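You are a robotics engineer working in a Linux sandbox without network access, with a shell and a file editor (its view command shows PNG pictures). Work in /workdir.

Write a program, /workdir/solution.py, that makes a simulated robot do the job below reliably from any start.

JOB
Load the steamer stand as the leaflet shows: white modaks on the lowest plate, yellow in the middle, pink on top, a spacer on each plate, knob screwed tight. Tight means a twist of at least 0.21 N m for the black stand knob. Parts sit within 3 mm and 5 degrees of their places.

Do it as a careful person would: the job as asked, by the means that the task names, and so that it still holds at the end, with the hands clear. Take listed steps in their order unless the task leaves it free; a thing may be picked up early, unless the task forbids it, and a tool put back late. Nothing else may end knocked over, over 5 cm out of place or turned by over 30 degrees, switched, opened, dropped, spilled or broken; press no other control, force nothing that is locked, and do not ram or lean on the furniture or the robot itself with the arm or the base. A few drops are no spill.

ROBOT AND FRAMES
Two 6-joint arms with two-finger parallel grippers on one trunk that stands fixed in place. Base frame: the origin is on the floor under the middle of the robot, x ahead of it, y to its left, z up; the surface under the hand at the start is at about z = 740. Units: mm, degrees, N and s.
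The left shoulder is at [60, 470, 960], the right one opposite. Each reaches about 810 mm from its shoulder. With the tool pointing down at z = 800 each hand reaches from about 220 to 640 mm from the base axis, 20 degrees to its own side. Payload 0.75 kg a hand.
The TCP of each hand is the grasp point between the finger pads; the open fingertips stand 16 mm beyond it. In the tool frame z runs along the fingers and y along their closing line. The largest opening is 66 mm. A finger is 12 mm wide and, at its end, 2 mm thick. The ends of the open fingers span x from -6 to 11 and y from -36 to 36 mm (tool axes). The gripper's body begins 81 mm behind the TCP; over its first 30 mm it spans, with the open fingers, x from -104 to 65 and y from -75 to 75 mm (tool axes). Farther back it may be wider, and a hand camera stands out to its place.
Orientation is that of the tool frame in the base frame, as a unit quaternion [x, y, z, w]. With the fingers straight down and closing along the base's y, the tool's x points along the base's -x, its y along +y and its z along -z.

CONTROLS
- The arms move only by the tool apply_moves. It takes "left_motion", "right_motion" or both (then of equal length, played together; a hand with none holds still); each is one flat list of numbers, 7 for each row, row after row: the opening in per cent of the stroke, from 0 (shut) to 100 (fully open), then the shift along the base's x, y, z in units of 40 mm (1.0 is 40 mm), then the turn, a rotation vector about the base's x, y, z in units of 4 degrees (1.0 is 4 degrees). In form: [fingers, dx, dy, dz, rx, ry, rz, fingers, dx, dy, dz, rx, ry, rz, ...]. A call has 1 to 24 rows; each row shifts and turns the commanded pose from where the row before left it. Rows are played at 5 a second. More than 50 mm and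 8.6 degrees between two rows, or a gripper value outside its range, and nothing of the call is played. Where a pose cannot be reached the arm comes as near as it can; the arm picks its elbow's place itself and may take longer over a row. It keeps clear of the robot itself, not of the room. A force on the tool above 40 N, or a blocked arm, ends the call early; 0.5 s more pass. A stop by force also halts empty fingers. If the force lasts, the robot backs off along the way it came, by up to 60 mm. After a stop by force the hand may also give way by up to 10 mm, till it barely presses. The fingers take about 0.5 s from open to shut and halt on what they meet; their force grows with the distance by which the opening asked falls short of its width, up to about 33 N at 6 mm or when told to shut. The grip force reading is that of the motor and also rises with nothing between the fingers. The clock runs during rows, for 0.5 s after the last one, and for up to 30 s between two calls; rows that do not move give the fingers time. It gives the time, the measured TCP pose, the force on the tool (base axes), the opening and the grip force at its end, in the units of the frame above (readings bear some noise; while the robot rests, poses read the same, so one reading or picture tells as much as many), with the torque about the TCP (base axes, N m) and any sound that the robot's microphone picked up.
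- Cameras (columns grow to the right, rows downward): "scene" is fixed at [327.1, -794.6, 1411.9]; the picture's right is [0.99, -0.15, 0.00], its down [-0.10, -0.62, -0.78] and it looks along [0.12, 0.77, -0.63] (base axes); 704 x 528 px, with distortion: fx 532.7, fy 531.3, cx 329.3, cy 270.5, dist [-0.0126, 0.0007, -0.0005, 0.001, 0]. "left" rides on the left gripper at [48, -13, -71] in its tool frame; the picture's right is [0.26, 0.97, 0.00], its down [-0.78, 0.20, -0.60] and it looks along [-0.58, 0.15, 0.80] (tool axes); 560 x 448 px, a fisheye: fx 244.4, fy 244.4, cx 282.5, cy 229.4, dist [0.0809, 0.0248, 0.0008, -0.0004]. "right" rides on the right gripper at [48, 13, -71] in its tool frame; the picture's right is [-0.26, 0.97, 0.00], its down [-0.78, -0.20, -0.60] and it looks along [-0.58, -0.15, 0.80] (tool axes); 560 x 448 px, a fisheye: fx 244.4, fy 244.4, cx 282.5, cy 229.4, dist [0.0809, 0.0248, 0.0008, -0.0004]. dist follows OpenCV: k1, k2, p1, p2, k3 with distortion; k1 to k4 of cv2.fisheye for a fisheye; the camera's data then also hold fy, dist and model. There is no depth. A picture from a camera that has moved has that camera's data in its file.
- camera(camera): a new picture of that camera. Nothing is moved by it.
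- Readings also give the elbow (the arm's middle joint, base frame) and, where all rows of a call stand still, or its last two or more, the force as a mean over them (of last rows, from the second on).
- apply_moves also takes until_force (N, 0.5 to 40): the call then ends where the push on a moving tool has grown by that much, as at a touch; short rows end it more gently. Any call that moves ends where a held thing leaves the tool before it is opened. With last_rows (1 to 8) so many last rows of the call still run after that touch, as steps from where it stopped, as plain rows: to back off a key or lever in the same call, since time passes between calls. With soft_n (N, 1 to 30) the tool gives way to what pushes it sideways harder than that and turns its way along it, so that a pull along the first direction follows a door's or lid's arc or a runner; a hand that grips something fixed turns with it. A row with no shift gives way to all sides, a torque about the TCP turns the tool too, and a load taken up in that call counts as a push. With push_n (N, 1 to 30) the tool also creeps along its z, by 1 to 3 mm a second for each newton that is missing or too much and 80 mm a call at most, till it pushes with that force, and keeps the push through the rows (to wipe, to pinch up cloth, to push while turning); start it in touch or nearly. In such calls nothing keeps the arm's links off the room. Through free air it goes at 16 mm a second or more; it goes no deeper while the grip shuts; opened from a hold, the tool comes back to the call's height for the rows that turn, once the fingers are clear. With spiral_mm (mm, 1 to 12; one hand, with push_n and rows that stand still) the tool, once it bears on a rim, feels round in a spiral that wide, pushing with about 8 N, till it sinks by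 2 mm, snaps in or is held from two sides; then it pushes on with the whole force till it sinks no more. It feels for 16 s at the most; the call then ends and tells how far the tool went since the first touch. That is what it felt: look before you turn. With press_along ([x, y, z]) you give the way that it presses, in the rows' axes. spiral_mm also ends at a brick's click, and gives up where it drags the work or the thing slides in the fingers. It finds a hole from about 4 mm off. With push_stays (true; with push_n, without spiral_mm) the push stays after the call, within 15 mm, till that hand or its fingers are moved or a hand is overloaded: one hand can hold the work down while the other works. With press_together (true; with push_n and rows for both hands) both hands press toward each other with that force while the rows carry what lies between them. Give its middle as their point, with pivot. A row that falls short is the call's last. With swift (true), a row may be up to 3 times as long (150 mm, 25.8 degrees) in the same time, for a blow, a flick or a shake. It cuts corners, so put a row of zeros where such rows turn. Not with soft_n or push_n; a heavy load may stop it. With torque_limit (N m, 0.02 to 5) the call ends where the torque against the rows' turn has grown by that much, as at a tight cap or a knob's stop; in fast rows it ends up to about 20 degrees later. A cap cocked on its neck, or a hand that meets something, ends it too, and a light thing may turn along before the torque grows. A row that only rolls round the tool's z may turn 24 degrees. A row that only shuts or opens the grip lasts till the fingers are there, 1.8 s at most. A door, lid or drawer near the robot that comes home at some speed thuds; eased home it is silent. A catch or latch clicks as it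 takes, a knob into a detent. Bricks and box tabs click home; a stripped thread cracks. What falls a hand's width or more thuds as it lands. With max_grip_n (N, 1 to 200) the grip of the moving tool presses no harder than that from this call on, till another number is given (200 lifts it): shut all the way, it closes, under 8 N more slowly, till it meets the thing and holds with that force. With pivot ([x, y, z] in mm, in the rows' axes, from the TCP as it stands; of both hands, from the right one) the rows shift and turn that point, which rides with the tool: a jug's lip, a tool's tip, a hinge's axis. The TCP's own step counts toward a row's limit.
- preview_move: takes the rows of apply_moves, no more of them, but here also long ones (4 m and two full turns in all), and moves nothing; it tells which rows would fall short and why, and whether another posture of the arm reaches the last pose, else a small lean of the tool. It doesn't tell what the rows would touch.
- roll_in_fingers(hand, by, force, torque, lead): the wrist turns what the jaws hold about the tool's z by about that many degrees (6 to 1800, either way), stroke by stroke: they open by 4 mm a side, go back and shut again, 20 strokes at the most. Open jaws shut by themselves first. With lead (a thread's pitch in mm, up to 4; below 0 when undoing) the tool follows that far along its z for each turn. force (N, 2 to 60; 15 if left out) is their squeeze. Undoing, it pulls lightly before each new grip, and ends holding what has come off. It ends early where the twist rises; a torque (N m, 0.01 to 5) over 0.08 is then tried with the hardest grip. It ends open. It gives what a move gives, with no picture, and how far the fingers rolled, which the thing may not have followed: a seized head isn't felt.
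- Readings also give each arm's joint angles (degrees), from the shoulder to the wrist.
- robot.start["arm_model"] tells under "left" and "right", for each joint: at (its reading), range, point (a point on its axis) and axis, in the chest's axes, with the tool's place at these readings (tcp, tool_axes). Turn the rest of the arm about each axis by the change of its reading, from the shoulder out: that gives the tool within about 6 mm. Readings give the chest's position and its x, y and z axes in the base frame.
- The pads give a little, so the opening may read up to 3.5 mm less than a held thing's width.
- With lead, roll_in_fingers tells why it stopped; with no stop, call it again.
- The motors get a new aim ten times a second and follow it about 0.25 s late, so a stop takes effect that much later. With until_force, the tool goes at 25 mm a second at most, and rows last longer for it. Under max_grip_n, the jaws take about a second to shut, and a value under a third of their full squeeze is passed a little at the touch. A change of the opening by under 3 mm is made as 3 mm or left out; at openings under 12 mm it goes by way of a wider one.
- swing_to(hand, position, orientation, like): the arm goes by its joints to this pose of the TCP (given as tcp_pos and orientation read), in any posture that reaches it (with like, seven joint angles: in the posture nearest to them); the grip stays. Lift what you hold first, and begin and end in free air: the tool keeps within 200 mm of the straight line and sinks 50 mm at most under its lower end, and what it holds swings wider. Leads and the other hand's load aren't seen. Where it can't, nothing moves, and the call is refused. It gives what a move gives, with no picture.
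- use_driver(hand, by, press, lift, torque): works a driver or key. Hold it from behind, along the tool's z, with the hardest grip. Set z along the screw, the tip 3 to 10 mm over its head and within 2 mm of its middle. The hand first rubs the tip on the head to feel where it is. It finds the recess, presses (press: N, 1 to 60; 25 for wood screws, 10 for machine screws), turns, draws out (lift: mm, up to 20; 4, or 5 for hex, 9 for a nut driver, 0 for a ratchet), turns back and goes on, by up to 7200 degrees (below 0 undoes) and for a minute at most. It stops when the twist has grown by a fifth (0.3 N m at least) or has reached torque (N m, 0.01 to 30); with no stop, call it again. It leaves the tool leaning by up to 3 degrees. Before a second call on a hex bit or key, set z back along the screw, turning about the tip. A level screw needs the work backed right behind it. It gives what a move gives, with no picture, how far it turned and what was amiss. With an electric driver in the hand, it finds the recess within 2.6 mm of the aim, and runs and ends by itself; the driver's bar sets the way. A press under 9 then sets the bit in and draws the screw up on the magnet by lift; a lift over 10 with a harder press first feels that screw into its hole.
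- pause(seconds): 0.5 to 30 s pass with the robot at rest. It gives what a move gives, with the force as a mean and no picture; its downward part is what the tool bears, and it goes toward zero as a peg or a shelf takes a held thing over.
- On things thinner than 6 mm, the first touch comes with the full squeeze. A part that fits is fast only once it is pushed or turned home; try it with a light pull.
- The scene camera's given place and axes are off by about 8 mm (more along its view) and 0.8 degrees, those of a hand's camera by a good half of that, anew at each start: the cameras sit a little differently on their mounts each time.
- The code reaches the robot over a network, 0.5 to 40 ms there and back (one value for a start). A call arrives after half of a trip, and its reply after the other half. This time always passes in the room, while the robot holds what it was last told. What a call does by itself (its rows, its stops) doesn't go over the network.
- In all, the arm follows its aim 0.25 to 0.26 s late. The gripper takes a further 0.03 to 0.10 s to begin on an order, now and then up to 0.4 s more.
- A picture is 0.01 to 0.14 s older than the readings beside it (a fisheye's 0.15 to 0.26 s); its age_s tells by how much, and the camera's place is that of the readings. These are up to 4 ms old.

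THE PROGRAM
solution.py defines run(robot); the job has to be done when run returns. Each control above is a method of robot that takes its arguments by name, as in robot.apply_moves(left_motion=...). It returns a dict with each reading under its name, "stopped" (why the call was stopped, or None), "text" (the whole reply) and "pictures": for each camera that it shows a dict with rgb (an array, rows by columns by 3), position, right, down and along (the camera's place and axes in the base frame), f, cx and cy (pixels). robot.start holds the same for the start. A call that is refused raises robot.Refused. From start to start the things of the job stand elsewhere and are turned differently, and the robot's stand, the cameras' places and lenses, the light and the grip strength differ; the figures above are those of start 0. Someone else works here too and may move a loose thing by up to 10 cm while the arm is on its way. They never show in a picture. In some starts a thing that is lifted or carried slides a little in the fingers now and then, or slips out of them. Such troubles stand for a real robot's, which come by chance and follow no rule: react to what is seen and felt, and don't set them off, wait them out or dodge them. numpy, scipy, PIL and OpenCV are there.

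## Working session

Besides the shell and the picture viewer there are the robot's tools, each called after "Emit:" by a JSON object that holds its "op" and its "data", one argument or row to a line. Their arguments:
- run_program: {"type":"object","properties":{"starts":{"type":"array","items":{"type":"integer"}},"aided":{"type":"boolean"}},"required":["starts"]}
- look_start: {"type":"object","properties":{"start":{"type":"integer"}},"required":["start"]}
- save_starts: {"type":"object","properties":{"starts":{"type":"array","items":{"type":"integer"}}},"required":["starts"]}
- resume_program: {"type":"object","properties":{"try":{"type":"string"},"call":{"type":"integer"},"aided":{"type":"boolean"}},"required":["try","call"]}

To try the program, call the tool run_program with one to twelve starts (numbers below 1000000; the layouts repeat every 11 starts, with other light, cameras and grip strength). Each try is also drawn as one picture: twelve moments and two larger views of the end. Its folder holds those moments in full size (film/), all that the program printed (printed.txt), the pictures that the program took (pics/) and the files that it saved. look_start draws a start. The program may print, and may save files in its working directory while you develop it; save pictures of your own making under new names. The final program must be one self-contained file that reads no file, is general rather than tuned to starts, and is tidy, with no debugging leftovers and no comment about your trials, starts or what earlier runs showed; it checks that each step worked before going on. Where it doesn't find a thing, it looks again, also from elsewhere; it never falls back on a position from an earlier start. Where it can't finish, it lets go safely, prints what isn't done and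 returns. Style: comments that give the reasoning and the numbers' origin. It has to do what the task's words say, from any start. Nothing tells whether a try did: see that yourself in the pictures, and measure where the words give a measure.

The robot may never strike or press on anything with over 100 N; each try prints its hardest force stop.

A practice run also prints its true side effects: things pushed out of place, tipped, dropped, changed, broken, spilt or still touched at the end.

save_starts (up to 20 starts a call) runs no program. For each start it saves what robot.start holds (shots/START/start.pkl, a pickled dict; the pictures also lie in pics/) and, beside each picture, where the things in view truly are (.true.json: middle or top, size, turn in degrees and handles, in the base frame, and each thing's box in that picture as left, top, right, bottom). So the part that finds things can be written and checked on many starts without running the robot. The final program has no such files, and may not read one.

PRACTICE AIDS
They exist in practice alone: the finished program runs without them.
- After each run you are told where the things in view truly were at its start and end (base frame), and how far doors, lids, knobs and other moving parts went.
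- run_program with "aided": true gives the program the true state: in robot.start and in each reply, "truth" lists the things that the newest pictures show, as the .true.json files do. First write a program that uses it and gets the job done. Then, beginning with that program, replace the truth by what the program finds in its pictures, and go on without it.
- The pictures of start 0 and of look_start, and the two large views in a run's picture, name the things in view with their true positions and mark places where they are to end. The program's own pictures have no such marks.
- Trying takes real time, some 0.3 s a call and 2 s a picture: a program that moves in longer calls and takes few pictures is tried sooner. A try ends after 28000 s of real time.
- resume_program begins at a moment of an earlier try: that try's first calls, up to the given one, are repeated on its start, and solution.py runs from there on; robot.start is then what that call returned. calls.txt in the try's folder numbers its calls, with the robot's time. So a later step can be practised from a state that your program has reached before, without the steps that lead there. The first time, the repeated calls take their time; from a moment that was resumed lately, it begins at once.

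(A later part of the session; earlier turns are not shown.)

```bash
cd /workdir && wc -l src/*.py dev/xp.py && cat src/a_geom.py src/b_arm.py
```

```text
  200 src/a_geom.py
  147 src/b_arm.py
  208 src/c_view.py
   90 src/d_survey.py
  106 src/e_plan.py
   82 dev/xp.py
  833 total
import itertools

import cv2
import numpy as np
from scipy.linalg import block_diag
from scipy.ndimage import map_coordinates
from scipy.spatial.transform import Rotation

DEG = np.pi / 180
UP = np.array([0., 0., 1.])
TABLE = 740.


class Trouble(Exception):
    """A step that cannot be finished; the text says why."""


# ---------------------------------------------------------------- geometry

def rx(a):
    c, s = np.cos(a * DEG), np.sin(a * DEG)
    return np.array([[1, 0, 0], [0, c, -s], [0, s, c]])


def ry(a):
    c, s = np.cos(a * DEG), np.sin(a * DEG)
    return np.array([[c, 0, s], [0, 1, 0], [-s, 0, c]])


def rz(a):
    c, s = np.cos(a * DEG), np.sin(a * DEG)
    return np.array([[c, -s, 0], [s, c, 0], [0, 0, 1]])


def turn(vector):
    """The matrix of a rotation vector in degrees."""
    return cv2.Rodrigues(np.asarray(vector, float) * DEG)[0]


def rotvec(R):
    return Rotation.from_matrix(R).as_rotvec(degrees=True)


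def skew(v):
    return np.array([[0, -v[2], v[1]], [v[2], 0, -v[0]], [-v[1], v[0], 0]])


def norm(v):
    return np.linalg.norm(v, axis=-1)


def unit(v):
    return v / np.maximum(norm(v), 1e-9)[..., None]


def wrap(angle, period=360.):
    return (angle + period / 2) % period - period / 2


def bearing(v):
    return np.arctan2(v[1], v[0]) / DEG


def toward(heading):
    return rz(heading)[:, 0]


def lean(R):
    """How far a thing's axis is off the vertical, in degrees."""
    return np.arccos(np.clip(R[2, 2], -1, 1)) / DEG


def at_height(p, z):
    return np.array([p[0], p[1], z], float)


def pointing(heading, tilt, roll=0.):
    """Tool orientation: fingers down, their tips swung out by tilt toward heading."""
    return rz(heading) @ ry(180 - tilt) @ rz(roll)


def ring(radius, z, n):
    a = np.arange(n) * 2 * np.pi / n
    return np.column_stack([radius * np.cos(a), radius * np.sin(a), np.full(n, float(z))])


# -------------------------------------------------------------- kinematics
# Link lengths and ranges are those of robot.start["arm_model"]. The left arm's
# first, fourth and sixth joints count the other way round.

SHOULDER = {'left': np.array([60., 470., 960.]), 'right': np.array([60., -470., 960.])}
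JOINT_SIGN = {'left': np.array([-1, 1, 1, -1, 1, -1.]), 'right': np.ones(6)}
UPPER_ARM, FOREARM, HAND = np.array([59.55, 0., 300.]), 300., 199.8
WRIST_TO_TOOL = np.array([[0, 0, 1], [0, 1, 0], [-1, 0, 0.]])
JOINT_LOW = np.array([-175, -104, 2, -175, -105, -175.])
JOINT_HIGH = np.array([175, 70, 178, 175, 126, 175.])


def chain(side, q):
    """TCP, tool axes, and a point and the axis of each joint, for an ideal arm."""
    R1 = rz(q[0])
    R2 = R1 @ ry(q[1])
    R3 = R2 @ ry(q[2] - 90)
    R4 = R3 @ rx(q[3])
    R5 = R4 @ ry(q[4])
    shoulder = SHOULDER[side]
    elbow = shoulder + R2 @ UPPER_ARM
    wrist = elbow + R3[:, 0] * FOREARM
    return (wrist + R5[:, 0] * HAND, R5 @ rx(q[5]) @ WRIST_TO_TOOL,
            np.array([shoulder, shoulder, elbow, wrist, wrist, wrist]),
            np.array([UP, R1[:, 1], R1[:, 1], R3[:, 0], R4[:, 1], R5[:, 0]]))


def jacobian(points, axes, at):
    """Shift of the point at (mm) and turn (degrees) for a degree about each axis."""
    return np.vstack([np.cross(axes, at - points).T * DEG, axes.T])


def ideal_joints(side, p, R):
    """Joint angles of an ideal arm for a tool pose, elbow up and wrist bent down; or None."""
    w = p - R[:, 2] * HAND - SHOULDER[side]
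    upper = norm(UPPER_ARM)
    c = (w @ w - upper ** 2 - FOREARM ** 2) / (2 * upper * FOREARM)
    if abs(c) > 1:
        return None
    bend, crank = np.arccos(c), np.arctan2(UPPER_ARM[0], UPPER_ARM[2])
    rise = np.arctan2(FOREARM * np.sin(bend), upper + FOREARM * c)
    q1, q2, q3 = bearing(w), (np.arctan2(norm(w[:2]), w[2]) - rise - crank) / DEG, (bend + crank) / DEG
    M = (rz(q1) @ ry(q2 + q3 - 90)).T @ R @ WRIST_TO_TOOL.T
    return np.array([q1, q2, q3, np.arctan2(M[1, 0], -M[2, 0]) / DEG,
                     np.arccos(np.clip(M[0, 0], -1, 1)) / DEG, np.arctan2(M[0, 1], M[0, 2]) / DEG])


def read_joints(side, reply):
    """Joint readings come in tenths of a degree; the TCP and elbow readings sharpen them."""
    q = np.array(reply[side + '_joint angles'])[[0, 1, 3, 4, 5, 6]] * JOINT_SIGN[side]
    p, R, points, axes = chain(side, q)
    J = jacobian(points, axes, p)
    read_R = Rotation.from_quat(reply[side + '_orientation']).as_matrix()
    rows = [J[:3] / .1, J[3:] / .05, jacobian(points, axes, points[2])[:3] * [1, 1, 0, 0, 0, 0] / .1,
            np.eye(6) / .035]
    gaps = [(reply[side + '_tcp_pos'] - p) / .1, rotvec(read_R @ R.T) / .05,
            (reply[side + '_elbow'] - points[2]) / .1, np.zeros(6)]
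    return q + np.linalg.lstsq(np.vstack(rows), np.concatenate(gaps), rcond=None)[0]


class Build:
    """One arm as it really is: x holds the zero errors of its six joints, the shift and tilt of
    its mount, and the shift and turn of its camera on the hand."""

    # Spread of these errors: the hand lies 2 to 6 degrees and a centimetre or two off its
    # readings, the camera about 5 mm and half a degree off its given place.
    SPREAD = np.array([1.5, 1.5, 2, 3, 3, 3, 10, 10, 8, .4, .4, 4, 4, 4, .5, .5, .5])

    def __init__(self, side, start):
        self.side = side
        self.x = np.zeros(len(self.SPREAD))
        p, R = chain(side, read_joints(side, start))[:2]
        picture = start['pictures'][side]
        self.lens_p = (picture['position'] - p) @ R
        self.lens_R = R.T @ picture_axes(picture)

    def base(self):
        tilt = turn([*self.x[9:11], 0])
        return SHOULDER[self.side] + self.x[6:9] - tilt @ SHOULDER[self.side], tilt

    def chain(self, q):
        p, R, points, axes = chain(self.side, q + self.x[:6])
        shift, tilt = self.base()
        return tilt @ p + shift, tilt @ R, points @ tilt.T + shift, axes @ tilt.T

    def tool(self, q):
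        return self.chain(q)[:2]

    def joints(self, p, R):
        """The readings at which the tool truly has this pose, or None."""
        shift, tilt = self.base()
        q = ideal_joints(self.side, (p - shift) @ tilt, tilt.T @ R)
        return None if q is None else q - self.x[:6]

    def lens(self):
        """The camera's pose in the tool frame."""
        return self.lens_p + self.x[11:14], turn(self.x[14:17]) @ self.lens_R

    def camera(self, q):
        """The camera's pose in the room, and how it shifts and turns with each entry of x."""
        p, R, points, axes = self.chain(q)
        lens_p, lens_R = self.lens()
        eye = p + R @ lens_p
        J = np.zeros((6, len(self.x)))
        J[:, :6] = jacobian(points, axes, eye)
        J[:3, 6:9] = np.eye(3)
        J[:, 9:11] = jacobian(points[:2], np.eye(3)[:2], eye)
        J[:3, 11:14] = J[3:, 14:17] = R
        return eye, R @ lens_R, J


def picture_axes(picture):
    axes = np.column_stack([picture['right'], picture['down'], picture['along']])
    return Rotation.from_matrix(axes).as_matrix()


# ------------------------------------------------------------ moving an arm

class Arm:
    """Moves one arm to true poses in spite of its soft joints and their friction.

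    A joint moves only once its command leads it by the friction's dead band, on top of the sag
    under gravity. So each joint's command leads in the way it has to go, and at the end of a
    move falls back to the middle of the band, where the joint stays put.
    """

    BAND = np.array([.25, .7, .4, .16, .16, .28])      # degrees of lag in a slow move
    SCATTER = np.array([.1, .12, .25, .17, .17, .2])   # how far from its aim a joint then stops
    STROKE = 66.

    def __init__(self, robot, side):
        self.robot, self.side = robot, side
        self.build = Build(side, robot.start)
        self.grip = 100.
        self.payload = 0.
        self.bias = np.zeros(6)
        self.command = None
        self.note(robot.start)

    def note(self, reply):
        self.reply = reply
        self.q = read_joints(self.side, reply)
        self.opening = reply[self.side + '_opening']
        return reply

    def pose(self):
        return self.build.tool(self.q)

    def sag(self, q):
        """Degrees that each joint hangs below its command: lever arms times stiffness."""
        p, _, points, axes = chain(self.side, q)
        elbow, wrist, tip = (np.cross(at - points, -UP) @ axes.T for at in (points[2], points[3], p))
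        own = np.array([0, 2.2 * elbow[1, 1] + 1.43 * tip[1, 1], 1.95 * wrist[2, 2],
                        2.4 * tip[3, 3], 2.4 * tip[4, 4], 0])
        return (own + self.payload * np.array([0, 2.2, 3, 8, 8, 0]) * np.diag(tip)) / 1000 - self.bias

    def anchor(self):
        """Rows are steps from a commanded pose that is never reported: set it outright."""
        self.command = chain(self.side, self.q - self.sag(self.q))[:2]
        self.note(self.robot.swing_to(
            hand=self.side, position=self.command[0].tolist(),
            orientation=Rotation.from_matrix(self.command[1]).as_quat().tolist()))

    def play(self, commands, grips=None, **options):
        """Sends joint commands as rows; gives the reason if the robot stopped them."""
        grips = [self.grip] * len(commands) if grips is None else grips
        for first in range(0, len(commands), 24):
            rows = []
            for q, grip in zip(commands[first:first + 24], grips[first:]):
                p, R = chain(self.side, q)[:2]
                rows += [grip, *((p - self.command[0]) / 40), *(rotvec(R @ self.command[1].T) / 4)]
                self.command = p, R
            reply = self.note(self.robot.apply_moves(
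                **{self.side + '_motion': [float(v) for v in rows]}, **options))
            if reply['stopped']:
                self.command = chain(self.side, self.q)[:2]
                return reply['stopped']
        return None

    def follow(self, path, free=True, **options):
        """Leads the joints along a path of readings, one a row. In free air the miss at its end
        is due to the sag alone, and is learned."""
        start, commands, lead = self.q, [], np.zeros(6)
        for before, q in zip([start, *path], path):
            lead = np.where(np.abs(q - before) > 1e-3, np.sign(q - before), lead)
            commands.append(q - self.sag(q) + lead * self.BAND)
        commands += [commands[-1]] * 2 + [path[-1] - self.sag(path[-1])]
        stopped = self.play(commands, **options)
        if stopped:
            raise Trouble(f'the {self.side} arm was stopped: {stopped}')
        if free:
            self.bias += .3 * np.abs(lead) * np.clip(path[-1] - self.q, -.6, .6)

    def joints(self, p, R):
        q = self.build.joints(p, R)
        if q is None or np.any(q < JOINT_LOW) or np.any(q > JOINT_HIGH):
            raise Trouble(f'the {self.side} arm cannot reach {np.round(p)}')
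        return q

    def paced(self, waypoints, speed):
        """Rows along joint waypoints, speeding up and slowing down gently. A row makes at most
        speed mm and a fifth as many degrees, which leaves room for the lead within its limits."""
        waypoints = np.array(waypoints)
        poses = [chain(self.side, q)[:2] for q in waypoints]
        steps = [max(norm(b[0] - a[0]), 5 * norm(rotvec(b[1] @ a[1].T)), 2.5 * np.abs(v - u).max(), 1e-6)
                 for a, b, u, v in zip(poses, poses[1:], waypoints, waypoints[1:])]
        length = np.r_[0, np.cumsum(steps)]
        n = int(np.ceil(length[-1] / speed)) + (4 if length[-1] > 4 else 0)
        rate = np.minimum(np.minimum(np.arange(1, n + 1), np.arange(n, 0, -1) - .5), 3.5)
        marks = np.cumsum(rate) / rate.sum() * length[-1]
        return list(np.column_stack([np.interp(marks, length, joint) for joint in waypoints.T]))

    def line(self, p, R=None, speed=25., free=True, **options):
        """Moves the TCP in a straight line."""
        p0, R0 = self.pose()
        swing = np.zeros(3) if R is None else rotvec(R @ R0.T)
        n = int(max(norm(p - p0) / 10, norm(swing) / 3)) + 1
        way = [self.joints(p0 + (p - p0) * k / n, turn(swing * k / n) @ R0) for k in range(1, n + 1)]
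        self.follow(self.paced([self.q, *way], speed), free, **options)

    def sweep(self, way, speed=30.):
        """Moves by the joints through the waypoints; for free air only."""
        fine = [q for a, b in zip(way, way[1:]) for q in np.linspace(a, b, int(np.abs(b - a).max() / 4) + 2)[1:]]
        self.follow(self.paced([self.q, *fine], speed))

    def miss(self, p, R, point=np.zeros(3)):
        """How far a point of the tool and the tool's axes are from their places at pose p, R."""
        now_p, now_R = self.pose()
        return np.r_[p + R @ point - now_p - now_R @ point, rotvec(R @ now_R.T)]

    def nudge(self, p, R, tolerance, point=np.zeros(3), free=True):
        """One small step toward a pose. Each joint that moves adds its scatter, so only the
        set of joints moves that promises the least miss."""
        scale = 1 / np.array(tolerance, float)[[0, 0, 1, 2, 2, 3]]
        now_p, now_R, points, axes = self.build.chain(self.q)
        J = jacobian(points, axes, now_p + now_R @ point) * scale[:, None]
        miss, options = self.miss(p, R, point) * scale, []
        for used in itertools.product([0., 1.], repeat=6):
            A = J * used
            step = np.linalg.solve(A.T @ A + .02 * np.eye(6), A.T @ miss)
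            options.append((np.sum((miss - A @ step) ** 2) + .5 * np.sum((A * self.SCATTER) ** 2), step))
        step = min(options[1:], key=lambda option: option[0])[1]
        n = int(norm((J @ step / scale)[:3]) / 2) + 1
        self.follow([self.q + step * k / n for k in range(1, n + 1)], free)

    def settle(self, p, R, tolerance=(.7, 1.5, 1., 2.), point=np.zeros(3), tries=8):
        """Nudges till the miss is within tolerance: mm across, mm in height, degrees of lean,
        degrees about the vertical."""
        for left in range(tries, -1, -1):
            miss = self.miss(p, R, point)
            if np.all(np.array([norm(miss[:2]), abs(miss[2]), norm(miss[3:5]), abs(miss[5])]) < tolerance):
                return True
            if left:
                self.nudge(p, R, tolerance, point)
        return False

    def fingers(self, width, rows=4, **options):
        """Opens or shuts to this width in mm while the arm rests."""
        self.grip = float(np.clip(100 * width / self.STROKE, 0, 100))
        self.play([self.q - self.sag(self.q)] * rows, **options)
        return self.opening
```

```bash
cd /workdir && cat src/c_view.py src/d_survey.py
```

```text
# ------------------------------------------------------------------ pictures

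class View:
    """A fisheye picture of a hand camera, with the joint readings at which it was taken."""

    def __init__(self, picture, build, q, opening):
        self.build, self.q, self.opening = build, q, opening
        self.rgb = picture['rgb'].astype(np.float32)
        self.gray = self.rgb.mean(2)
        self.focal = np.array([picture['f'], picture['fy']])
        self.centre = np.array([picture['cx'], picture['cy']])
        self.dist = np.array(picture['dist'])
        self.place()

    def place(self):
        self.p, self.R = self.build.camera(self.q)[:2]

    def pixel(self, X):
        """Pixels of points that are given in the camera's frame."""
        r = np.hypot(X[..., 0], X[..., 1]) + 1e-9
        angle = np.arctan2(r, X[..., 2])
        radius = angle * np.polyval([*self.dist[::-1], 1], np.minimum(angle, 1.6) ** 2)
        return X[..., :2] * (radius / r)[..., None] * self.focal + self.centre

    def project(self, X):
        return self.pixel((X - self.p) @ self.R)

    def ray(self, uv):
        m = (np.asarray(uv, float) - self.centre) / self.focal
        angles = np.linspace(0, 1.5, 300)
        angle = np.interp(norm(m), angles * np.polyval([*self.dist[::-1], 1], angles ** 2), angles)
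        return np.concatenate([unit(m) * np.sin(angle)[..., None], np.cos(angle)[..., None]], -1) @ self.R.T

    def on_level(self, uv, z):
        d = self.ray(uv)
        return self.p + d * ((z - self.p[2]) / np.minimum(d[..., 2], -1e-3))[..., None]

    def inside(self, uv, margin=3):
        return np.all((uv > margin) & (uv < np.array(self.gray.shape[::-1]) - 1 - margin), -1)

    def plan(self, image, xs, ys, z):
        """The image as seen from straight above, if all in it lay at height z."""
        uv = self.project(np.stack([*np.meshgrid(xs, ys), np.full((len(ys), len(xs)), z)], -1))
        return cv2.remap(image, uv.astype(np.float32), None, cv2.INTER_LINEAR)


def blur(image, sigma):
    return cv2.GaussianBlur(image, (0, 0), sigma)


def sample(image, uv):
    return map_coordinates(image, [uv[..., 1], uv[..., 0]], order=1, mode='nearest')


def peak_offset(before, peak, after):
    """Where between three samples the parabola through them has its top."""
    return np.clip(.5 * (before - after) / np.minimum(before - 2 * peak + after, -1e-9), -.5, .5)


def find_edges(cue, uv, outward, reach):
    """Looks along each normal for the steepest fall of the cue; gives the places and the falls."""
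    s = np.arange(-reach - 1.5, reach + 1.6, .5)
    profile = sample(cue, uv[:, None] + outward[:, None] * s[:, None])
    fall = profile[:, :-4] - profile[:, 4:]
    i, k = np.arange(len(uv)), 1 + (fall[:, 1:-1] * (1 - .3 * (s[3:-3] / reach) ** 2)).argmax(1)
    offset = s[k + 2] + .5 * peak_offset(fall[i, k - 1], fall[i, k], fall[i, k + 1])
    is_peak = (fall[i, k] >= fall[i, k - 1]) & (fall[i, k] >= fall[i, k + 1])
    return uv + outward * offset[:, None], fall[i, k] * is_peak


class Fit:
    """A thing's pose as one view shows it, kept in the camera's frame."""

    def __init__(self, view, p, R, information, good, tried):
        self.view, self.good, self.tried = view, good, tried
        self.local_p, self.local_R = (p - view.p) @ view.R, view.R.T @ R
        axes = np.kron(np.eye(2), view.R)
        self.covariance = axes.T @ np.linalg.inv(information) @ axes

    def pose(self):
        self.view.place()
        return self.view.p + self.view.R @ self.local_p, self.view.R @ self.local_R

    def in_tool(self):
        lens_p, lens_R = self.view.build.lens()
        return lens_p + lens_R @ self.local_p, lens_R @ self.local_R


def align(view, p, R, match, reaches, spread):
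    """Shifts and turns a model till it lies on the picture.

    match(p, R, reach) gives model points, for each a direction in the picture, the pixel where
    it was found and that pixel's uncertainty. spread says how far the pose may be from the
    given one (mm and degrees, room axes).
    """
    p0, R0, prior = p, R, np.diag(1 / np.array(spread, float) ** 2)
    for reach in reaches:
        points, direction, found, sigma = match(p, R, reach)
        if len(points) < 8:
            return None
        for _ in range(3):
            arms = points @ R.T
            uv = view.project(p + arms)
            slope = np.column_stack([((view.project(p + arms + .01 * e) - uv) * direction).sum(1) / .01
                                     for e in np.eye(3)])
            J = np.hstack([slope, np.cross(arms, slope) * DEG]) / sigma[:, None]
            gap = ((found - uv) * direction).sum(1)
            weight = 1 / (1 + (gap / np.maximum(1.5 * sigma, reach / 3)) ** 2)
            information = J.T @ (J * weight[:, None]) + prior
            step = np.linalg.solve(information, J.T @ (weight * gap / sigma)
                                   + prior @ np.r_[p0 - p, rotvec(R0 @ R.T)])
            p, R = p + step[:3], turn(step[3:]) @ R
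    good = np.abs(gap) < np.minimum(2.5 * sigma, 1.2)
    fit = Fit(view, p, R, information, good.sum(), len(good))
    fit.sharp = np.sum((good & (sigma < .5))[::-1][:len(good) // 2 * 2].reshape(-1, 2).all(1))
    fit.debug = found, good, gap, sigma
    return fit


# -------------------------------------------------------------------- plates
# A plate's frame lies in the middle of its top face, x through a cup. Sizes as measured in the
# pictures: four green cups and, between them, rows of steam holes.

PLATE_RADIUS, PLATE_SHEET, HUB_RADIUS, HUB_TOP = 81., 2., 10.3, 18.
CUPS, CUP_RADIUS = ring(50., .5, 4), 21.9
HOLES = np.array([r * toward(45 + 90 * k + side) for k in range(4)
                  for r, side in ((28, 0), (40, 0), (52, 0), (72, 0), (64, 6.875), (64, -6.875))])


def greenness(view):
    r, g, b = np.moveaxis(blur(view.rgb, .8), 2, 0)
    return (g - .65 * b - .35 * r) / (g + 20)


def plate_candidates(view, around, radius, heights):
    """Places where four green spots stand round a bare middle: the fourth harmonic of the green
    on a ring finds them at any turn, and its phase is that turn."""
    pitch = 4.
    X, Y = np.meshgrid(*[np.arange(-92, 93, pitch)] * 2)
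    r, a = np.hypot(X, Y), np.arctan2(Y, X)
    cups = (norm(np.stack([X, Y], -1)[:, :, None] - CUPS[:, :2]).min(-1) < CUP_RADIUS)
    band, bare = (r > 30) & (r < 70), (r < 24) | (r > 78) & (r < 92)
    wave = band * np.exp(4j * a) / np.sum(cups * band * np.cos(4 * a))
    xs, ys = (np.arange(c - radius - 92, c + radius + 93, pitch) for c in around[:2])
    green, found = (greenness(view) > .2).astype(np.float32), []
    for z in heights:
        plan = view.plan(green, xs, ys, z)
        real, imaginary, stray = (cv2.filter2D(plan, -1, kernel.astype(np.float32))
                                  for kernel in (wave.real, wave.imag, bare / bare.sum()))
        score = np.hypot(real, imaginary) - 2 * stray
        for j, i in zip(*np.nonzero((score > .4) & (score == cv2.dilate(score, np.ones((21, 21)))))):
            found.append((score[j, i], np.array([xs[i], ys[j], z]),
                          rz(bearing([real[j, i], imaginary[j, i]]) / 4)))
    best = []
    for _, p, R in sorted(found, key=lambda item: -item[0]):
        if norm(p[:2] - around[:2]) < radius and all(
                norm(unit(p - view.p) - unit(other - view.p)) * norm(p - view.p) > 40 for other, _ in best):
            best.append((p, R))
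    return best


def find_holes(view, p, R, reach):
    """Each hole is sought in a patch of the plate's own plane, where it is a dark 3 mm spot from
    any side. Gives the holes found, their pixels and the uncertainty of these."""
    t = np.arange(-7, 7.1, .5)
    patch = np.stack([*np.meshgrid(t, t), np.zeros((len(t), len(t)))], -1)
    uv = view.project((HOLES[:, None, None] + patch) @ R.T + p)
    gray = cv2.remap(view.gray, uv.reshape(-1, len(t), 2).astype(np.float32), None,
                     cv2.INTER_CUBIC).reshape(uv.shape[:3])
    fine, wide = (np.exp(-.5 * ((t[:, None] - t) / sigma) ** 2) for sigma in (1., 2.2))
    fine, wide = (G @ gray @ G.T / np.outer(G.sum(1), G.sum(1)) for G in (fine, wide))
    spots, mid, found = (wide - fine) / (wide + 10), len(t) // 2, []
    for hole, spot, shade, pixels in zip(HOLES, spots, gray, uv):
        near = (norm(pixels - pixels[mid, mid]) < reach + .5) & (norm(patch) < 4)
        j, i = np.unravel_index(np.where(near, spot, -1).argmax(), spot.shape)
        around = shade[np.abs(norm(patch - patch[j, i]) - 3.2) < .3]
        if (view.inside(pixels[j, i]) and spot[j, i] >= max(.012, spot[j - 1:j + 2, i - 1:i + 2].max())
                and around.min() > .6 * around.max() > 20):
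            shift = .5 * np.array([peak_offset(*spot[j, i - 1:i + 2]), peak_offset(*spot[j - 1:j + 2, i]), 0])
            found.append((hole, view.project(R @ (hole + patch[j, i] + shift) + p), .12 + .004 / spot[j, i]))
    return found


def fit_plate(view, p, R, spread=(40, 40, 40, 8, 8, 20), reaches=(10, 6, 4, 2.5, 2, 1.5, 1.5)):
    """The cups' outlines bring the model close; the holes, found to 0.2 px, make it exact."""
    green = greenness(view)
    radial = np.tile(ring(1, 0, 36), (4, 1))
    rims = np.repeat(CUPS, 36, 0) + CUP_RADIUS * radial

    def match(p, R, reach):
        uv = view.project(rims @ R.T + p)
        along = view.project((rims + np.cross(UP, radial)) @ R.T + p) - uv
        outward = unit(along[:, ::-1] * [1, -1])
        outward *= np.sign(((view.project((rims + radial) @ R.T + p) - uv) * outward).sum(1))[:, None]
        found, fall = find_edges(green, uv, outward, reach)
        ok = (view.inside(found) & (fall > .06) & (sample(green, found - 2 * outward) > .2)
              & (sample(view.gray, found + 2.5 * outward) > 45))
        holes = find_holes(view, p, R, reach) if reach < 3 else []
        points = [rims[ok]] + [[hole, hole] for hole, _, _ in holes]
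        direction = [outward[ok]] + [np.eye(2)] * len(holes)
        found = [found[ok]] + [[spot, spot] for _, spot, _ in holes]
        sigma = [np.full(ok.sum(), .6 if len(holes) < 8 else 4.)] + [[s, s] for _, _, s in holes]
        return np.vstack(points), np.vstack(direction), np.vstack(found), np.concatenate(sigma)

    fit = align(view, p, R, match, reaches, spread)
    return fit if fit and fit.sharp >= 8 else None


# --------------------------------------------------------------- calibration

class Mark:
    """A thing at rest: x, y, z and its turn about the vertical. With level, z is known."""

    def __init__(self, p, yaw=0., level=None, flat=False):
        self.x, self.level, self.flat = np.r_[p, yaw].astype(float), level, flat
        self.guess = self.x.copy()

    @property
    def p(self):
        return self.x[:3].copy()

    @property
    def R(self):
        return rz(self.x[3])


class Survey:
    """Finds both arms' errors and the places of the things together, by least squares over all
    sightings so far: a thing at rest has to come out at one place from every view."""

    VIEW_SCATTER = np.diag([.3, .3, .3, .08, .08, .08]) ** 2   # play that no reading shows

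    def __init__(self, builds):
        self.builds, self.views, self.marks = builds, {}, []
        self.lenses = {}

    def add(self, mark, fit):
        if mark not in self.marks:
            self.marks.append(mark)
        self.views.setdefault(fit.view, []).append((mark, fit))

    def equations(self, view, sightings, slot, size):
        """The gaps between sightings and marks, their slopes and covariance, for one view."""
        eye, axes, slope = view.build.camera(view.q)
        both, gaps, J, G, blocks = np.kron(np.eye(2), axes), [], [], [], []
        for mark, fit in sightings:
            n = 6 if mark.flat else 3
            arm, seen_R = axes @ fit.local_p, axes @ fit.local_R
            yaw = mark.x[3] + 90 * np.round((bearing(seen_R[:, 0]) - mark.x[3]) / 90)
            carry = np.block([[np.eye(3), -skew(arm) * DEG], [np.zeros((3, 3)), np.eye(3)]])[:n]
            row = np.zeros((n, size))
            row[:, slot[view.build]] = carry @ slope
            row[:, slot[mark]] = -np.eye(6)[:n, [0, 1, 2, 5]]
            gaps.append(np.r_[eye + arm - mark.p, rotvec(seen_R @ rz(-yaw))][:n])
            blocks.append((both @ fit.covariance @ both.T)[:n, :n])
            J.append(row)
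            G.append(carry)
        return gaps, J, G, blocks

    def solve(self, rounds=2):
        owners, slot, size = self.builds + self.marks, {}, 0
        for owner in owners:
            slot[owner] = slice(size, size + len(owner.x))
            size += len(owner.x)
        mean, weight = np.zeros(size), np.zeros(size)
        for build in self.builds:
            weight[slot[build]] = build.SPREAD ** -2.
            if build in self.lenses:
                mean[slot[build]][11:14], weight[slot[build]][11:14] = self.lenses[build], .3 ** -2
        for mark in self.marks:
            mean[slot[mark]], weight[slot[mark]] = mark.guess, 1e-6
            if mark.level is not None:
                mean[slot[mark]][2], weight[slot[mark]][2] = mark.level, .3 ** -2
        for _ in range(rounds):
            x = np.concatenate([owner.x for owner in owners])
            H, g = np.diag(weight), weight * (mean - x)
            for view, sightings in self.views.items():
                gaps, J, G, blocks = self.equations(view, sightings, slot, size)
                doubts = [getattr(fit, 'doubt', 1.) for _, fit in sightings]
                C = block_diag(*[b * d for b, d in zip(blocks, doubts)])
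                C += np.vstack(G) @ self.VIEW_SCATTER @ np.vstack(G).T
                WJ = np.linalg.solve(C, np.vstack(J))
                H += np.vstack(J).T @ WJ
                g -= WJ.T @ np.concatenate(gaps)
                view.equations = gaps, J, G, blocks
            step = np.linalg.solve(H, g)
            for owner in owners:
                owner.x += step[slot[owner]]
            # A sighting that stays far off its mark counts for less in the next round.
            for view, sightings in self.views.items():
                for (_, fit), gap, row, carry, block in zip(sightings, *view.equations):
                    left = gap + row @ step
                    fit.chi = left @ np.linalg.solve(block + carry @ self.VIEW_SCATTER @ carry.T, left) / len(left)
                    fit.doubt = max(1., fit.chi / 3) ** 2
        self.covariance = np.linalg.inv(H)
        self.slot = slot
```

```bash
cd /workdir && cat src/e_plan.py dev/xp.py dev/e6.py build.sh dev/cam.py
```

```text
# ------------------------------------------------------------------ planning

def box_points(x, y, z, pitch=12.):
    """Points on the faces of a box, given by its three spans."""
    axes = [np.linspace(low, high, int(np.ceil((high - low) / pitch)) + 1) for low, high in (x, y, z)]
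    grid = np.stack(np.meshgrid(*axes), -1).reshape(-1, 3)
    return grid[np.any((grid == grid.min(0)) | (grid == grid.max(0)), 1)]


def finger_points():
    """The finger on the +y side with the jaws shut: a wedge that widens and thickens from its tip."""
    points = []
    for back in (0, 5, 10, 16, 23, 31, 40, 50, 60, 70, 82, 94):
        half, inner, outer = min(6 + .34 * back, 30), .07 * back, min(2 + .39 * back, 27)
        points += [(x, y, 16 - back) for x in np.linspace(-half, half, 2 + back // 20) for y in (inner, outer)]
    return np.array(points)


def hand_points(side):
    """Rail, motor, wrist, the housing on the -x side and the fisheye on its stalk (tool frame)."""
    y = -13 if side == 'left' else 13
    return np.vstack([box_points((-21, 21), (-76, 76), (-105, -80)),
                      box_points((-32, 24), (-21, 21), (-146, -105), 15),
                      box_points((-33, 33), (-33, 33), (-230, -146), 22),
                      box_points((-106, -32), (-22, 22), (-146, -101), 15),
                      box_points((43, 66), (y - 13, y + 13), (-100, -77)),
                      box_points((20, 40), (y - 6, y + 6), (-106, -88))])


FINGER, HANDS = finger_points(), {side: hand_points(side) for side in SHOULDER}
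TRUNK_FRONT, TRUNK_TOP = 200., 840.   # the robot's own base, beside the table


def column(p, radius, low, high):
    """An upright cylinder: the shape of every obstacle."""
    return [p[0], p[1], radius, low, high]


def gap(points, columns):
    """The least distance from the points to the columns, the table and the robot's base."""
    least = min(points[:, 2].min() - TABLE,
                np.maximum(points[:, 0] - TRUNK_FRONT, points[:, 2] - TRUNK_TOP).min() - 15)
    columns = np.reshape(columns, (-1, 5))
    low, high = points.min(0), points.max(0)
    near = columns[np.all((columns[:, :2] + columns[:, 2:3] + 40 > low[:2])
                          & (columns[:, :2] - columns[:, 2:3] - 40 < high[:2]), 1) & (columns[:, 4] + 40 > low[2])]
    if len(near):
        x, y, z = points.T[:, :, None]
        out = np.hypot(x - near[:, 0], y - near[:, 1]) - near[:, 2]
        over = np.maximum(z - near[:, 4], near[:, 3] - z)
        least = min(least, np.where((out > 0) & (over > 0), np.hypot(out, over), np.maximum(out, over)).min())
    return min(least, 40.)


def hand_shape(side, opening, carried=()):
    finger = FINGER + [0, opening / 2, 0]
    return np.vstack([HANDS[side], finger, finger * [1, -1, 1], np.reshape(carried, (-1, 3))])


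def strain(q):
    """How bad a posture is: nought for an easy one, one at the edge of what works. Near full
    stretch friction reads as a large force, a straight wrist cannot be steered, and folded up
    the arm meets its own base."""
    if q is None:
        return np.inf
    excess = [(60 - q[2]) / 24, (q[2] - 130) / 18, (q[1] - 60) / 9.5, (28 - q[4]) / 19, (q[4] - 108) / 14,
              (abs(q[3]) - 145) / 23, (abs(q[5]) - 145) / 23]
    return max(0, *excess) ** 2


def route(arm, goal, columns, shape, margin=22.):
    """Joint waypoints to the goal that keep the hand clear: straight by the joints if that will
    do, else by way of places above the start and the goal."""
    def room(q):
        p, R = arm.build.tool(q)
        return gap(shape @ R.T + p, columns)

    def lifted(q):
        """Postures above q, drawn in toward the shoulder where the arm is too short."""
        p, R = arm.build.tool(q)
        inward, ways = unit(at_height(SHOULDER[arm.side] - p, 0)), [[]]
        for z in (830, 900, 985, 1030):
            for back in (0, 25, 50, 90) if z > p[2] + 20 else ():
                above = arm.build.joints(at_height(p, z) + back * inward, R)
                if above is not None and above[2] > 30 and above[4] < 122 and np.abs(above - q).max() < 150:
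                    ways.append([*ways[-1], above])
                    break
        return ways

    def clear(way):
        # Close to its ends the way may be as tight as they are.
        ends = [(arm.build.tool(q)[0], room(q)) for q in (way[0], way[-1])]
        for a, b in zip(way, way[1:]):
            for q in np.linspace(a, b, int(np.abs((b - a) / [1.5, 1.5, 2, 5, 4, 6]).max()) + 2)[1:]:
                p = arm.build.tool(q)[0]
                if room(q) < min(margin, *(least - 2 + norm(p - end) / 6 for end, least in ends)):
                    return False
        return True

    ways = [[arm.q, *up, *down[::-1], goal] for up in lifted(arm.q) for down in lifted(goal)]
    for way in sorted(ways, key=lambda way: norm(np.diff([arm.build.tool(q)[0] for q in way], axis=0)).sum()):
        if clear(way):
            return way
    raise Trouble(f'the {arm.side} arm finds no free way')

import pickle
np.set_printoptions(precision=2, suppress=True, linewidth=200)
class XP:
    """experiment harness (aided)"""
    def __init__(s, robot, state=None):
        s.r = robot; s.A = {h: Arm(robot, h) for h in SHOULDER} if state is None else None
        s.log = []; s.plates = []; s.tr = {}
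        if state is None:
            s.S = Survey([a.build for a in s.A.values()]); s.truth(robot.start)
    def truth(s, rep):
        t = rep.get('truth', []); t = t if isinstance(t, list) else sum(t.values(), [])
        s.now = t
        for x in t:
            L = s.tr.setdefault(x['name'], [])
            k = [i for i, y in enumerate(L) if norm(np.array(y['centre']) - x['centre']) < 15]
            if k: L[k[0]] = x
            else: L.append(x)
        return t
    def cam(s, h, tag=''):
        rep = s.r.camera(camera=h); s.truth(rep)
        if h == 'scene': s.log.append((tag, h, rep, None, None, None)); return
        a = s.A[h]; s.log.append((tag, h, rep, a.q.copy(), a.opening, a.build.x.copy()))
        return View(rep['pictures'][h], a.build, a.q.copy(), a.opening)
    def see_plates(s, v):
        n = sum(vv.build is v.build for vv in s.S.views)
        c = plate_candidates(v, np.array([550, 200.]), 450, [742] if n > 2 else [712, 742, 772])
        fits = [f for f in (fit_plate(v, *x) for x in c) if f and f.sharp >= 10]; out = []
        for f in fits:
            p, R = f.pose(); m = [m for m in s.plates if norm(m.p[:2] - p[:2]) < 80]
            if not m: m = [Mark(p, bearing(R[:, 0]), 742, True)]; s.plates += m
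            out.append(p - m[0].p); s.S.add(m[0], f)
        if fits: s.S.solve(3)
        print('plates', v.build.side, len(c), [int(f.sharp) for f in fits], *out)
    def aim(s, h, target, dist, heading, tilt, roll=0):
        R = pointing(heading, tilt, roll); lp, lR = s.A[h].build.lens()
        look = unit(R @ (lR[:, 2] - .3 * lR[:, 1]))
        return target - look * dist - R @ lp, R
    def columns(s):
        C = []
        for t in sum(s.tr.values(), []):
            c = s.w(t['centre']); n = t['name']
            if 'foot' in n: C += [column(c, 5, 740, 940), column(c, 70, 740, 755), column(c, 18, 740, 768)]
            elif 'plate' in n: C += [column(c, 81, c[2] - 10, c[2] - 4), column(c, 11, c[2] - 10, c[2] + 10)]
            elif 'modak' in n: C += [column(c, 19, c[2] - 20, c[2] + 3), column(c, 10, c[2], c[2] + 20)]
            else: C += [column(c, 15, c[2] - 16, c[2] + 16)]
        return C
    def go(s, h, p, R, carried=(), margin=22, columns=None):
        a = s.A[h]; a.sweep(route(a, a.joints(p, R), s.columns() if columns is None else columns, hand_shape(h, a.opening, carried), margin))
    def park(s, h):
        sg = 1 if h == 'left' else -1; s.go(h, np.array([320, 400. * sg, 1000]), pointing(-15 * sg, 0))
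    def calibrate(s):
        s.gauge = (0, np.zeros(3))
        for h, a in s.A.items():
            a.anchor(); p, R = a.pose(); a.line(at_height(p, max(p[2], 1010)))
        for h in s.A: s.park(h)
        for h, a in s.A.items():
            for x, y, hd, tl, ro in ([(320, 400, -15, 0, 0), (520, 420, -5, 15, 0), (520, 180, -30, 15, 0), (330, 150, -50, 5, 0)] if h == 'left' else [(320, -400, 15, 0, 0), (500, -330, 15, 10, 0), (480, -120, 40, 15, 0), (350, -80, 55, 5, 0)]):
                s.go(h, np.array([x, y, 1005.]), pointing(hd, tl, ro)); s.see_plates(s.cam(h, 'high'))
            near = sorted(s.plates, key=lambda m: norm(m.p - SHOULDER[h]))
            todo = [(0, 230, 0, 10, 0), (0, 220, 35, 35, 0), (0, 220, -35, 35, 0), (0, 240, 0, 15, 90), (0, 240, 0, 15, -90), (0, 240, 0, 20, 150)] + ([(1, 200, 0, 30, 0), (2, 200, 0, 30, 0)] if h == 'left' else [])
            for k, d, hd, tl, ro in todo:
                m = near[k]; b = bearing(m.p - SHOULDER[h])
                for more in range(0, 45, 5):
                    p, R = s.aim(h, m.p, d + 2 * more, b + hd * (1 - more / 50), tl + more, ro); q = a.build.joints(p, R)
                    if strain(q) < .8 and gap(hand_shape(h, 66) @ R.T + p, s.columns()) > 35: break
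                else: print('no pose'); continue
                s.go(h, p, R, margin=35); s.see_plates(s.cam(h, 'cal'))
            s.park(h)
            print(h, a.build.x, '\n  sd', np.sqrt(np.diag(s.S.covariance))[s.S.slot[a.build]])
        T = np.array([min((t['centre'] for t in s.tr['steamer plate']), key=lambda c: norm(m.p - c)) for m in s.plates])[:, :2]; M = np.array([m.p[:2] for m in s.plates])
        a, b = T - T.mean(0), M - M.mean(0); ang = np.degrees(np.arctan2((a[:, 0] * b[:, 1] - a[:, 1] * b[:, 0]).sum(), (a * b).sum()))
        s.gauge = (ang, np.r_[M.mean(0), 0] - rz(ang) @ np.r_[T.mean(0), 0]); print('gauge', s.gauge, [s.w(np.r_[t, 742]) - m.p for t, m in zip(T, s.plates)])
    def w(s, c): return rz(s.gauge[0]) @ np.array(c, float) + s.gauge[1]
    def find(s, word): return [(s.w(t['centre']), t) for t in sum(s.tr.values(), []) if word in t['name']]
    def show(s, h, tag=''):
        a = s.A[h]; p, R = a.pose(); r = a.reply
        print(tag, h, 'tcp', p, 'tilt %.1f' % (180 - lean(R)), 'q', a.q, 'F', r[h + '_contact_force'], 'M', r[h + '_moment'], 'open', a.opening, r[h + '_gripper_force'], 't', r['clock'], [(k, v) for k, v in r.items() if not k.startswith(('left', 'right', 'chest')) and k not in ('text', 'truth', 'pictures', 'clock', 'stopped')])
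    def things(s, *words):
        for t in s.now:
            if any(w in t['name'] for w in words): print('      ', t['name'], s.w(t['centre']), {k: v for k, v in t.items() if k not in ('name', 'centre', 'box')})
    def save(s): pickle.dump(s.log, open('log.pkl', 'wb'))
def run(robot):
    x = XP(robot)
    try:
        x.calibrate()
        a = x.A['right']; st = x.find('foot')[0][0]; b = bearing(st - SHOULDER['right']); hd = b + 28; R = pointing(hd, 52)
        x.go('right', at_height(st - 70 * toward(hd), 960), R); x.cam('right', 'rod')
        a.line(at_height(st - 70 * toward(hd), 830)); x.cam('right', 'rod')
        p = at_height(st, 800) - 5 * R[:, 2]; a.line(p, speed=15); print('miss', a.miss(p, R))
        for k in range(4): a.nudge(p, R, (.7, 1.5, 1, 2)); print('miss', a.miss(p, R))
        x.cam('right', 'rodgrip'); x.things('foot')
        a.fingers(0, 6); x.show('right', 'shut'); x.cam('right', 'rodshut'); x.things('foot')
        goal = p + np.r_[(np.array([330, -20.]) - st[:2]), 0]
        for k in range(1, 5):
            a.line(p + (goal - p) * k / 4, R, speed=8, free=False); x.show('right', 'drag'); x.truth(a.reply); x.things('foot')
        x.cam('right', 'dragged'); x.things('foot'); x.cam('scene')
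        a.fingers(66); x.show('right', 'open'); x.cam('right', 'open'); x.things('foot')
        a.line(a.pose()[0] - 60 * toward(hd) + [0, 0, 40]); x.cam('right', 'off'); x.things('foot')
        a.line(at_height(a.pose()[0], 980)); x.tr['steamer stand foot'] = x.tr['steamer stand foot'][-1:]; x.park('right'); x.cam('scene'); x.things('foot')
    finally: x.save()
#!/bin/bash
# usage: build.sh [extra files]  -> solution.py from the library parts plus the extras
cd /workdir; cat src/[a-y]_*.py > dev/lib.py; cat dev/lib.py "$@" > solution.py; python3 -c "import ast;ast.parse(open('solution.py').read())"
import numpy as np, cv2, json
from scipy.spatial.transform import Rotation as Rot
class Cam:
    def __init__(s, pic):
        s.rgb = pic['rgb']; s.f = np.array([pic['f'], pic.get('fy', pic['f'])]); s.c = np.array([pic['cx'], pic['cy']])
        s.k = np.array(pic['dist']); s.fish = pic['model'] == 'fisheye'
        s.R = Rot.from_matrix(np.column_stack([pic['right'], pic['down'], pic['along']])).as_matrix(); s.p = np.array(pic['position'], float)
    def pix(s, X):
        X = np.asarray(X, float)
        if s.fish:
            r = np.hypot(X[..., 0], X[..., 1]) + 1e-9; t = np.arctan2(r, X[..., 2]); t2 = t * t
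            d = t * (1 + t2 * (s.k[0] + t2 * (s.k[1] + t2 * (s.k[2] + t2 * s.k[3]))))
            return X[..., :2] * (d / r)[..., None] * s.f + s.c
        x = X[..., 0] / X[..., 2]; y = X[..., 1] / X[..., 2]; r2 = x * x + y * y; k = s.k
        g = 1 + r2 * (k[0] + r2 * (k[1] + r2 * k[4]))
        return np.stack([x * g + 2 * k[2] * x * y + k[3] * (r2 + 2 * x * x), y * g + k[2] * (r2 + 2 * y * y) + 2 * k[3] * x * y], -1) * s.f + s.c
    def proj(s, X): return s.pix((np.asarray(X, float) - s.p) @ s.R)
    def ray0(s, uv):
        m = (np.asarray(uv, float) - s.c) / s.f
        if s.fish:
            d = np.linalg.norm(m, axis=-1) + 1e-12; t = d.copy()
            for _ in range(8):
                t2 = t * t; k = s.k
                t = t - (t * (1 + t2 * (k[0] + t2 * (k[1] + t2 * (k[2] + t2 * k[3])))) - d) / (1 + t2 * (3 * k[0] + t2 * (5 * k[1] + t2 * (7 * k[2] + 9 * t2 * k[3]))))
            return np.concatenate([m * (np.sin(t) / d)[..., None], np.cos(t)[..., None]], -1)
        x = m.copy()
        for _ in range(6): x = x + m - (s.pix(np.concatenate([x, np.ones_like(x[..., :1])], -1)) - s.c) / s.f
        v = np.concatenate([x, np.ones_like(x[..., :1])], -1); return v / np.linalg.norm(v, axis=-1, keepdims=True)
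    def ray(s, uv): return s.ray0(uv) @ s.R.T
    def onz(s, uv, z):
        d = s.ray(uv); return s.p + d * ((z - s.p[2]) / d[..., 2])[..., None]
def load(png):
    d = json.load(open(png[:-4] + '.json')); d['rgb'] = cv2.imread(png)[..., ::-1].copy(); return Cam(d)
def circle(r, z, c=(0, 0), n=72):
    a = np.arange(n) * 2 * np.pi / n; return np.column_stack([c[0] + r * np.cos(a), c[1] + r * np.sin(a), np.full(n, z)])
def zoom(rgb, box, k):
    x0, y0, x1, y1 = box
    return cv2.resize(np.ascontiguousarray(rgb[y0:y1, x0:x1]), None, fx=k, fy=k, interpolation=cv2.INTER_CUBIC)
def dots(im, uv, box, k, col=(255, 0, 0), r=1):
    for u, v in np.reshape(uv, (-1, 2)):
        if np.isfinite(u) and abs(u) < 5000 and abs(v) < 5000: cv2.circle(im, (int(round(((u - box[0] + .5) * k - .5) * 16)), int(round(((v - box[1] + .5) * k - .5) * 16))), int(r * 16), col, -1, cv2.LINE_AA, 4)
def save(f, im): cv2.imwrite(f, im[..., ::-1])
```

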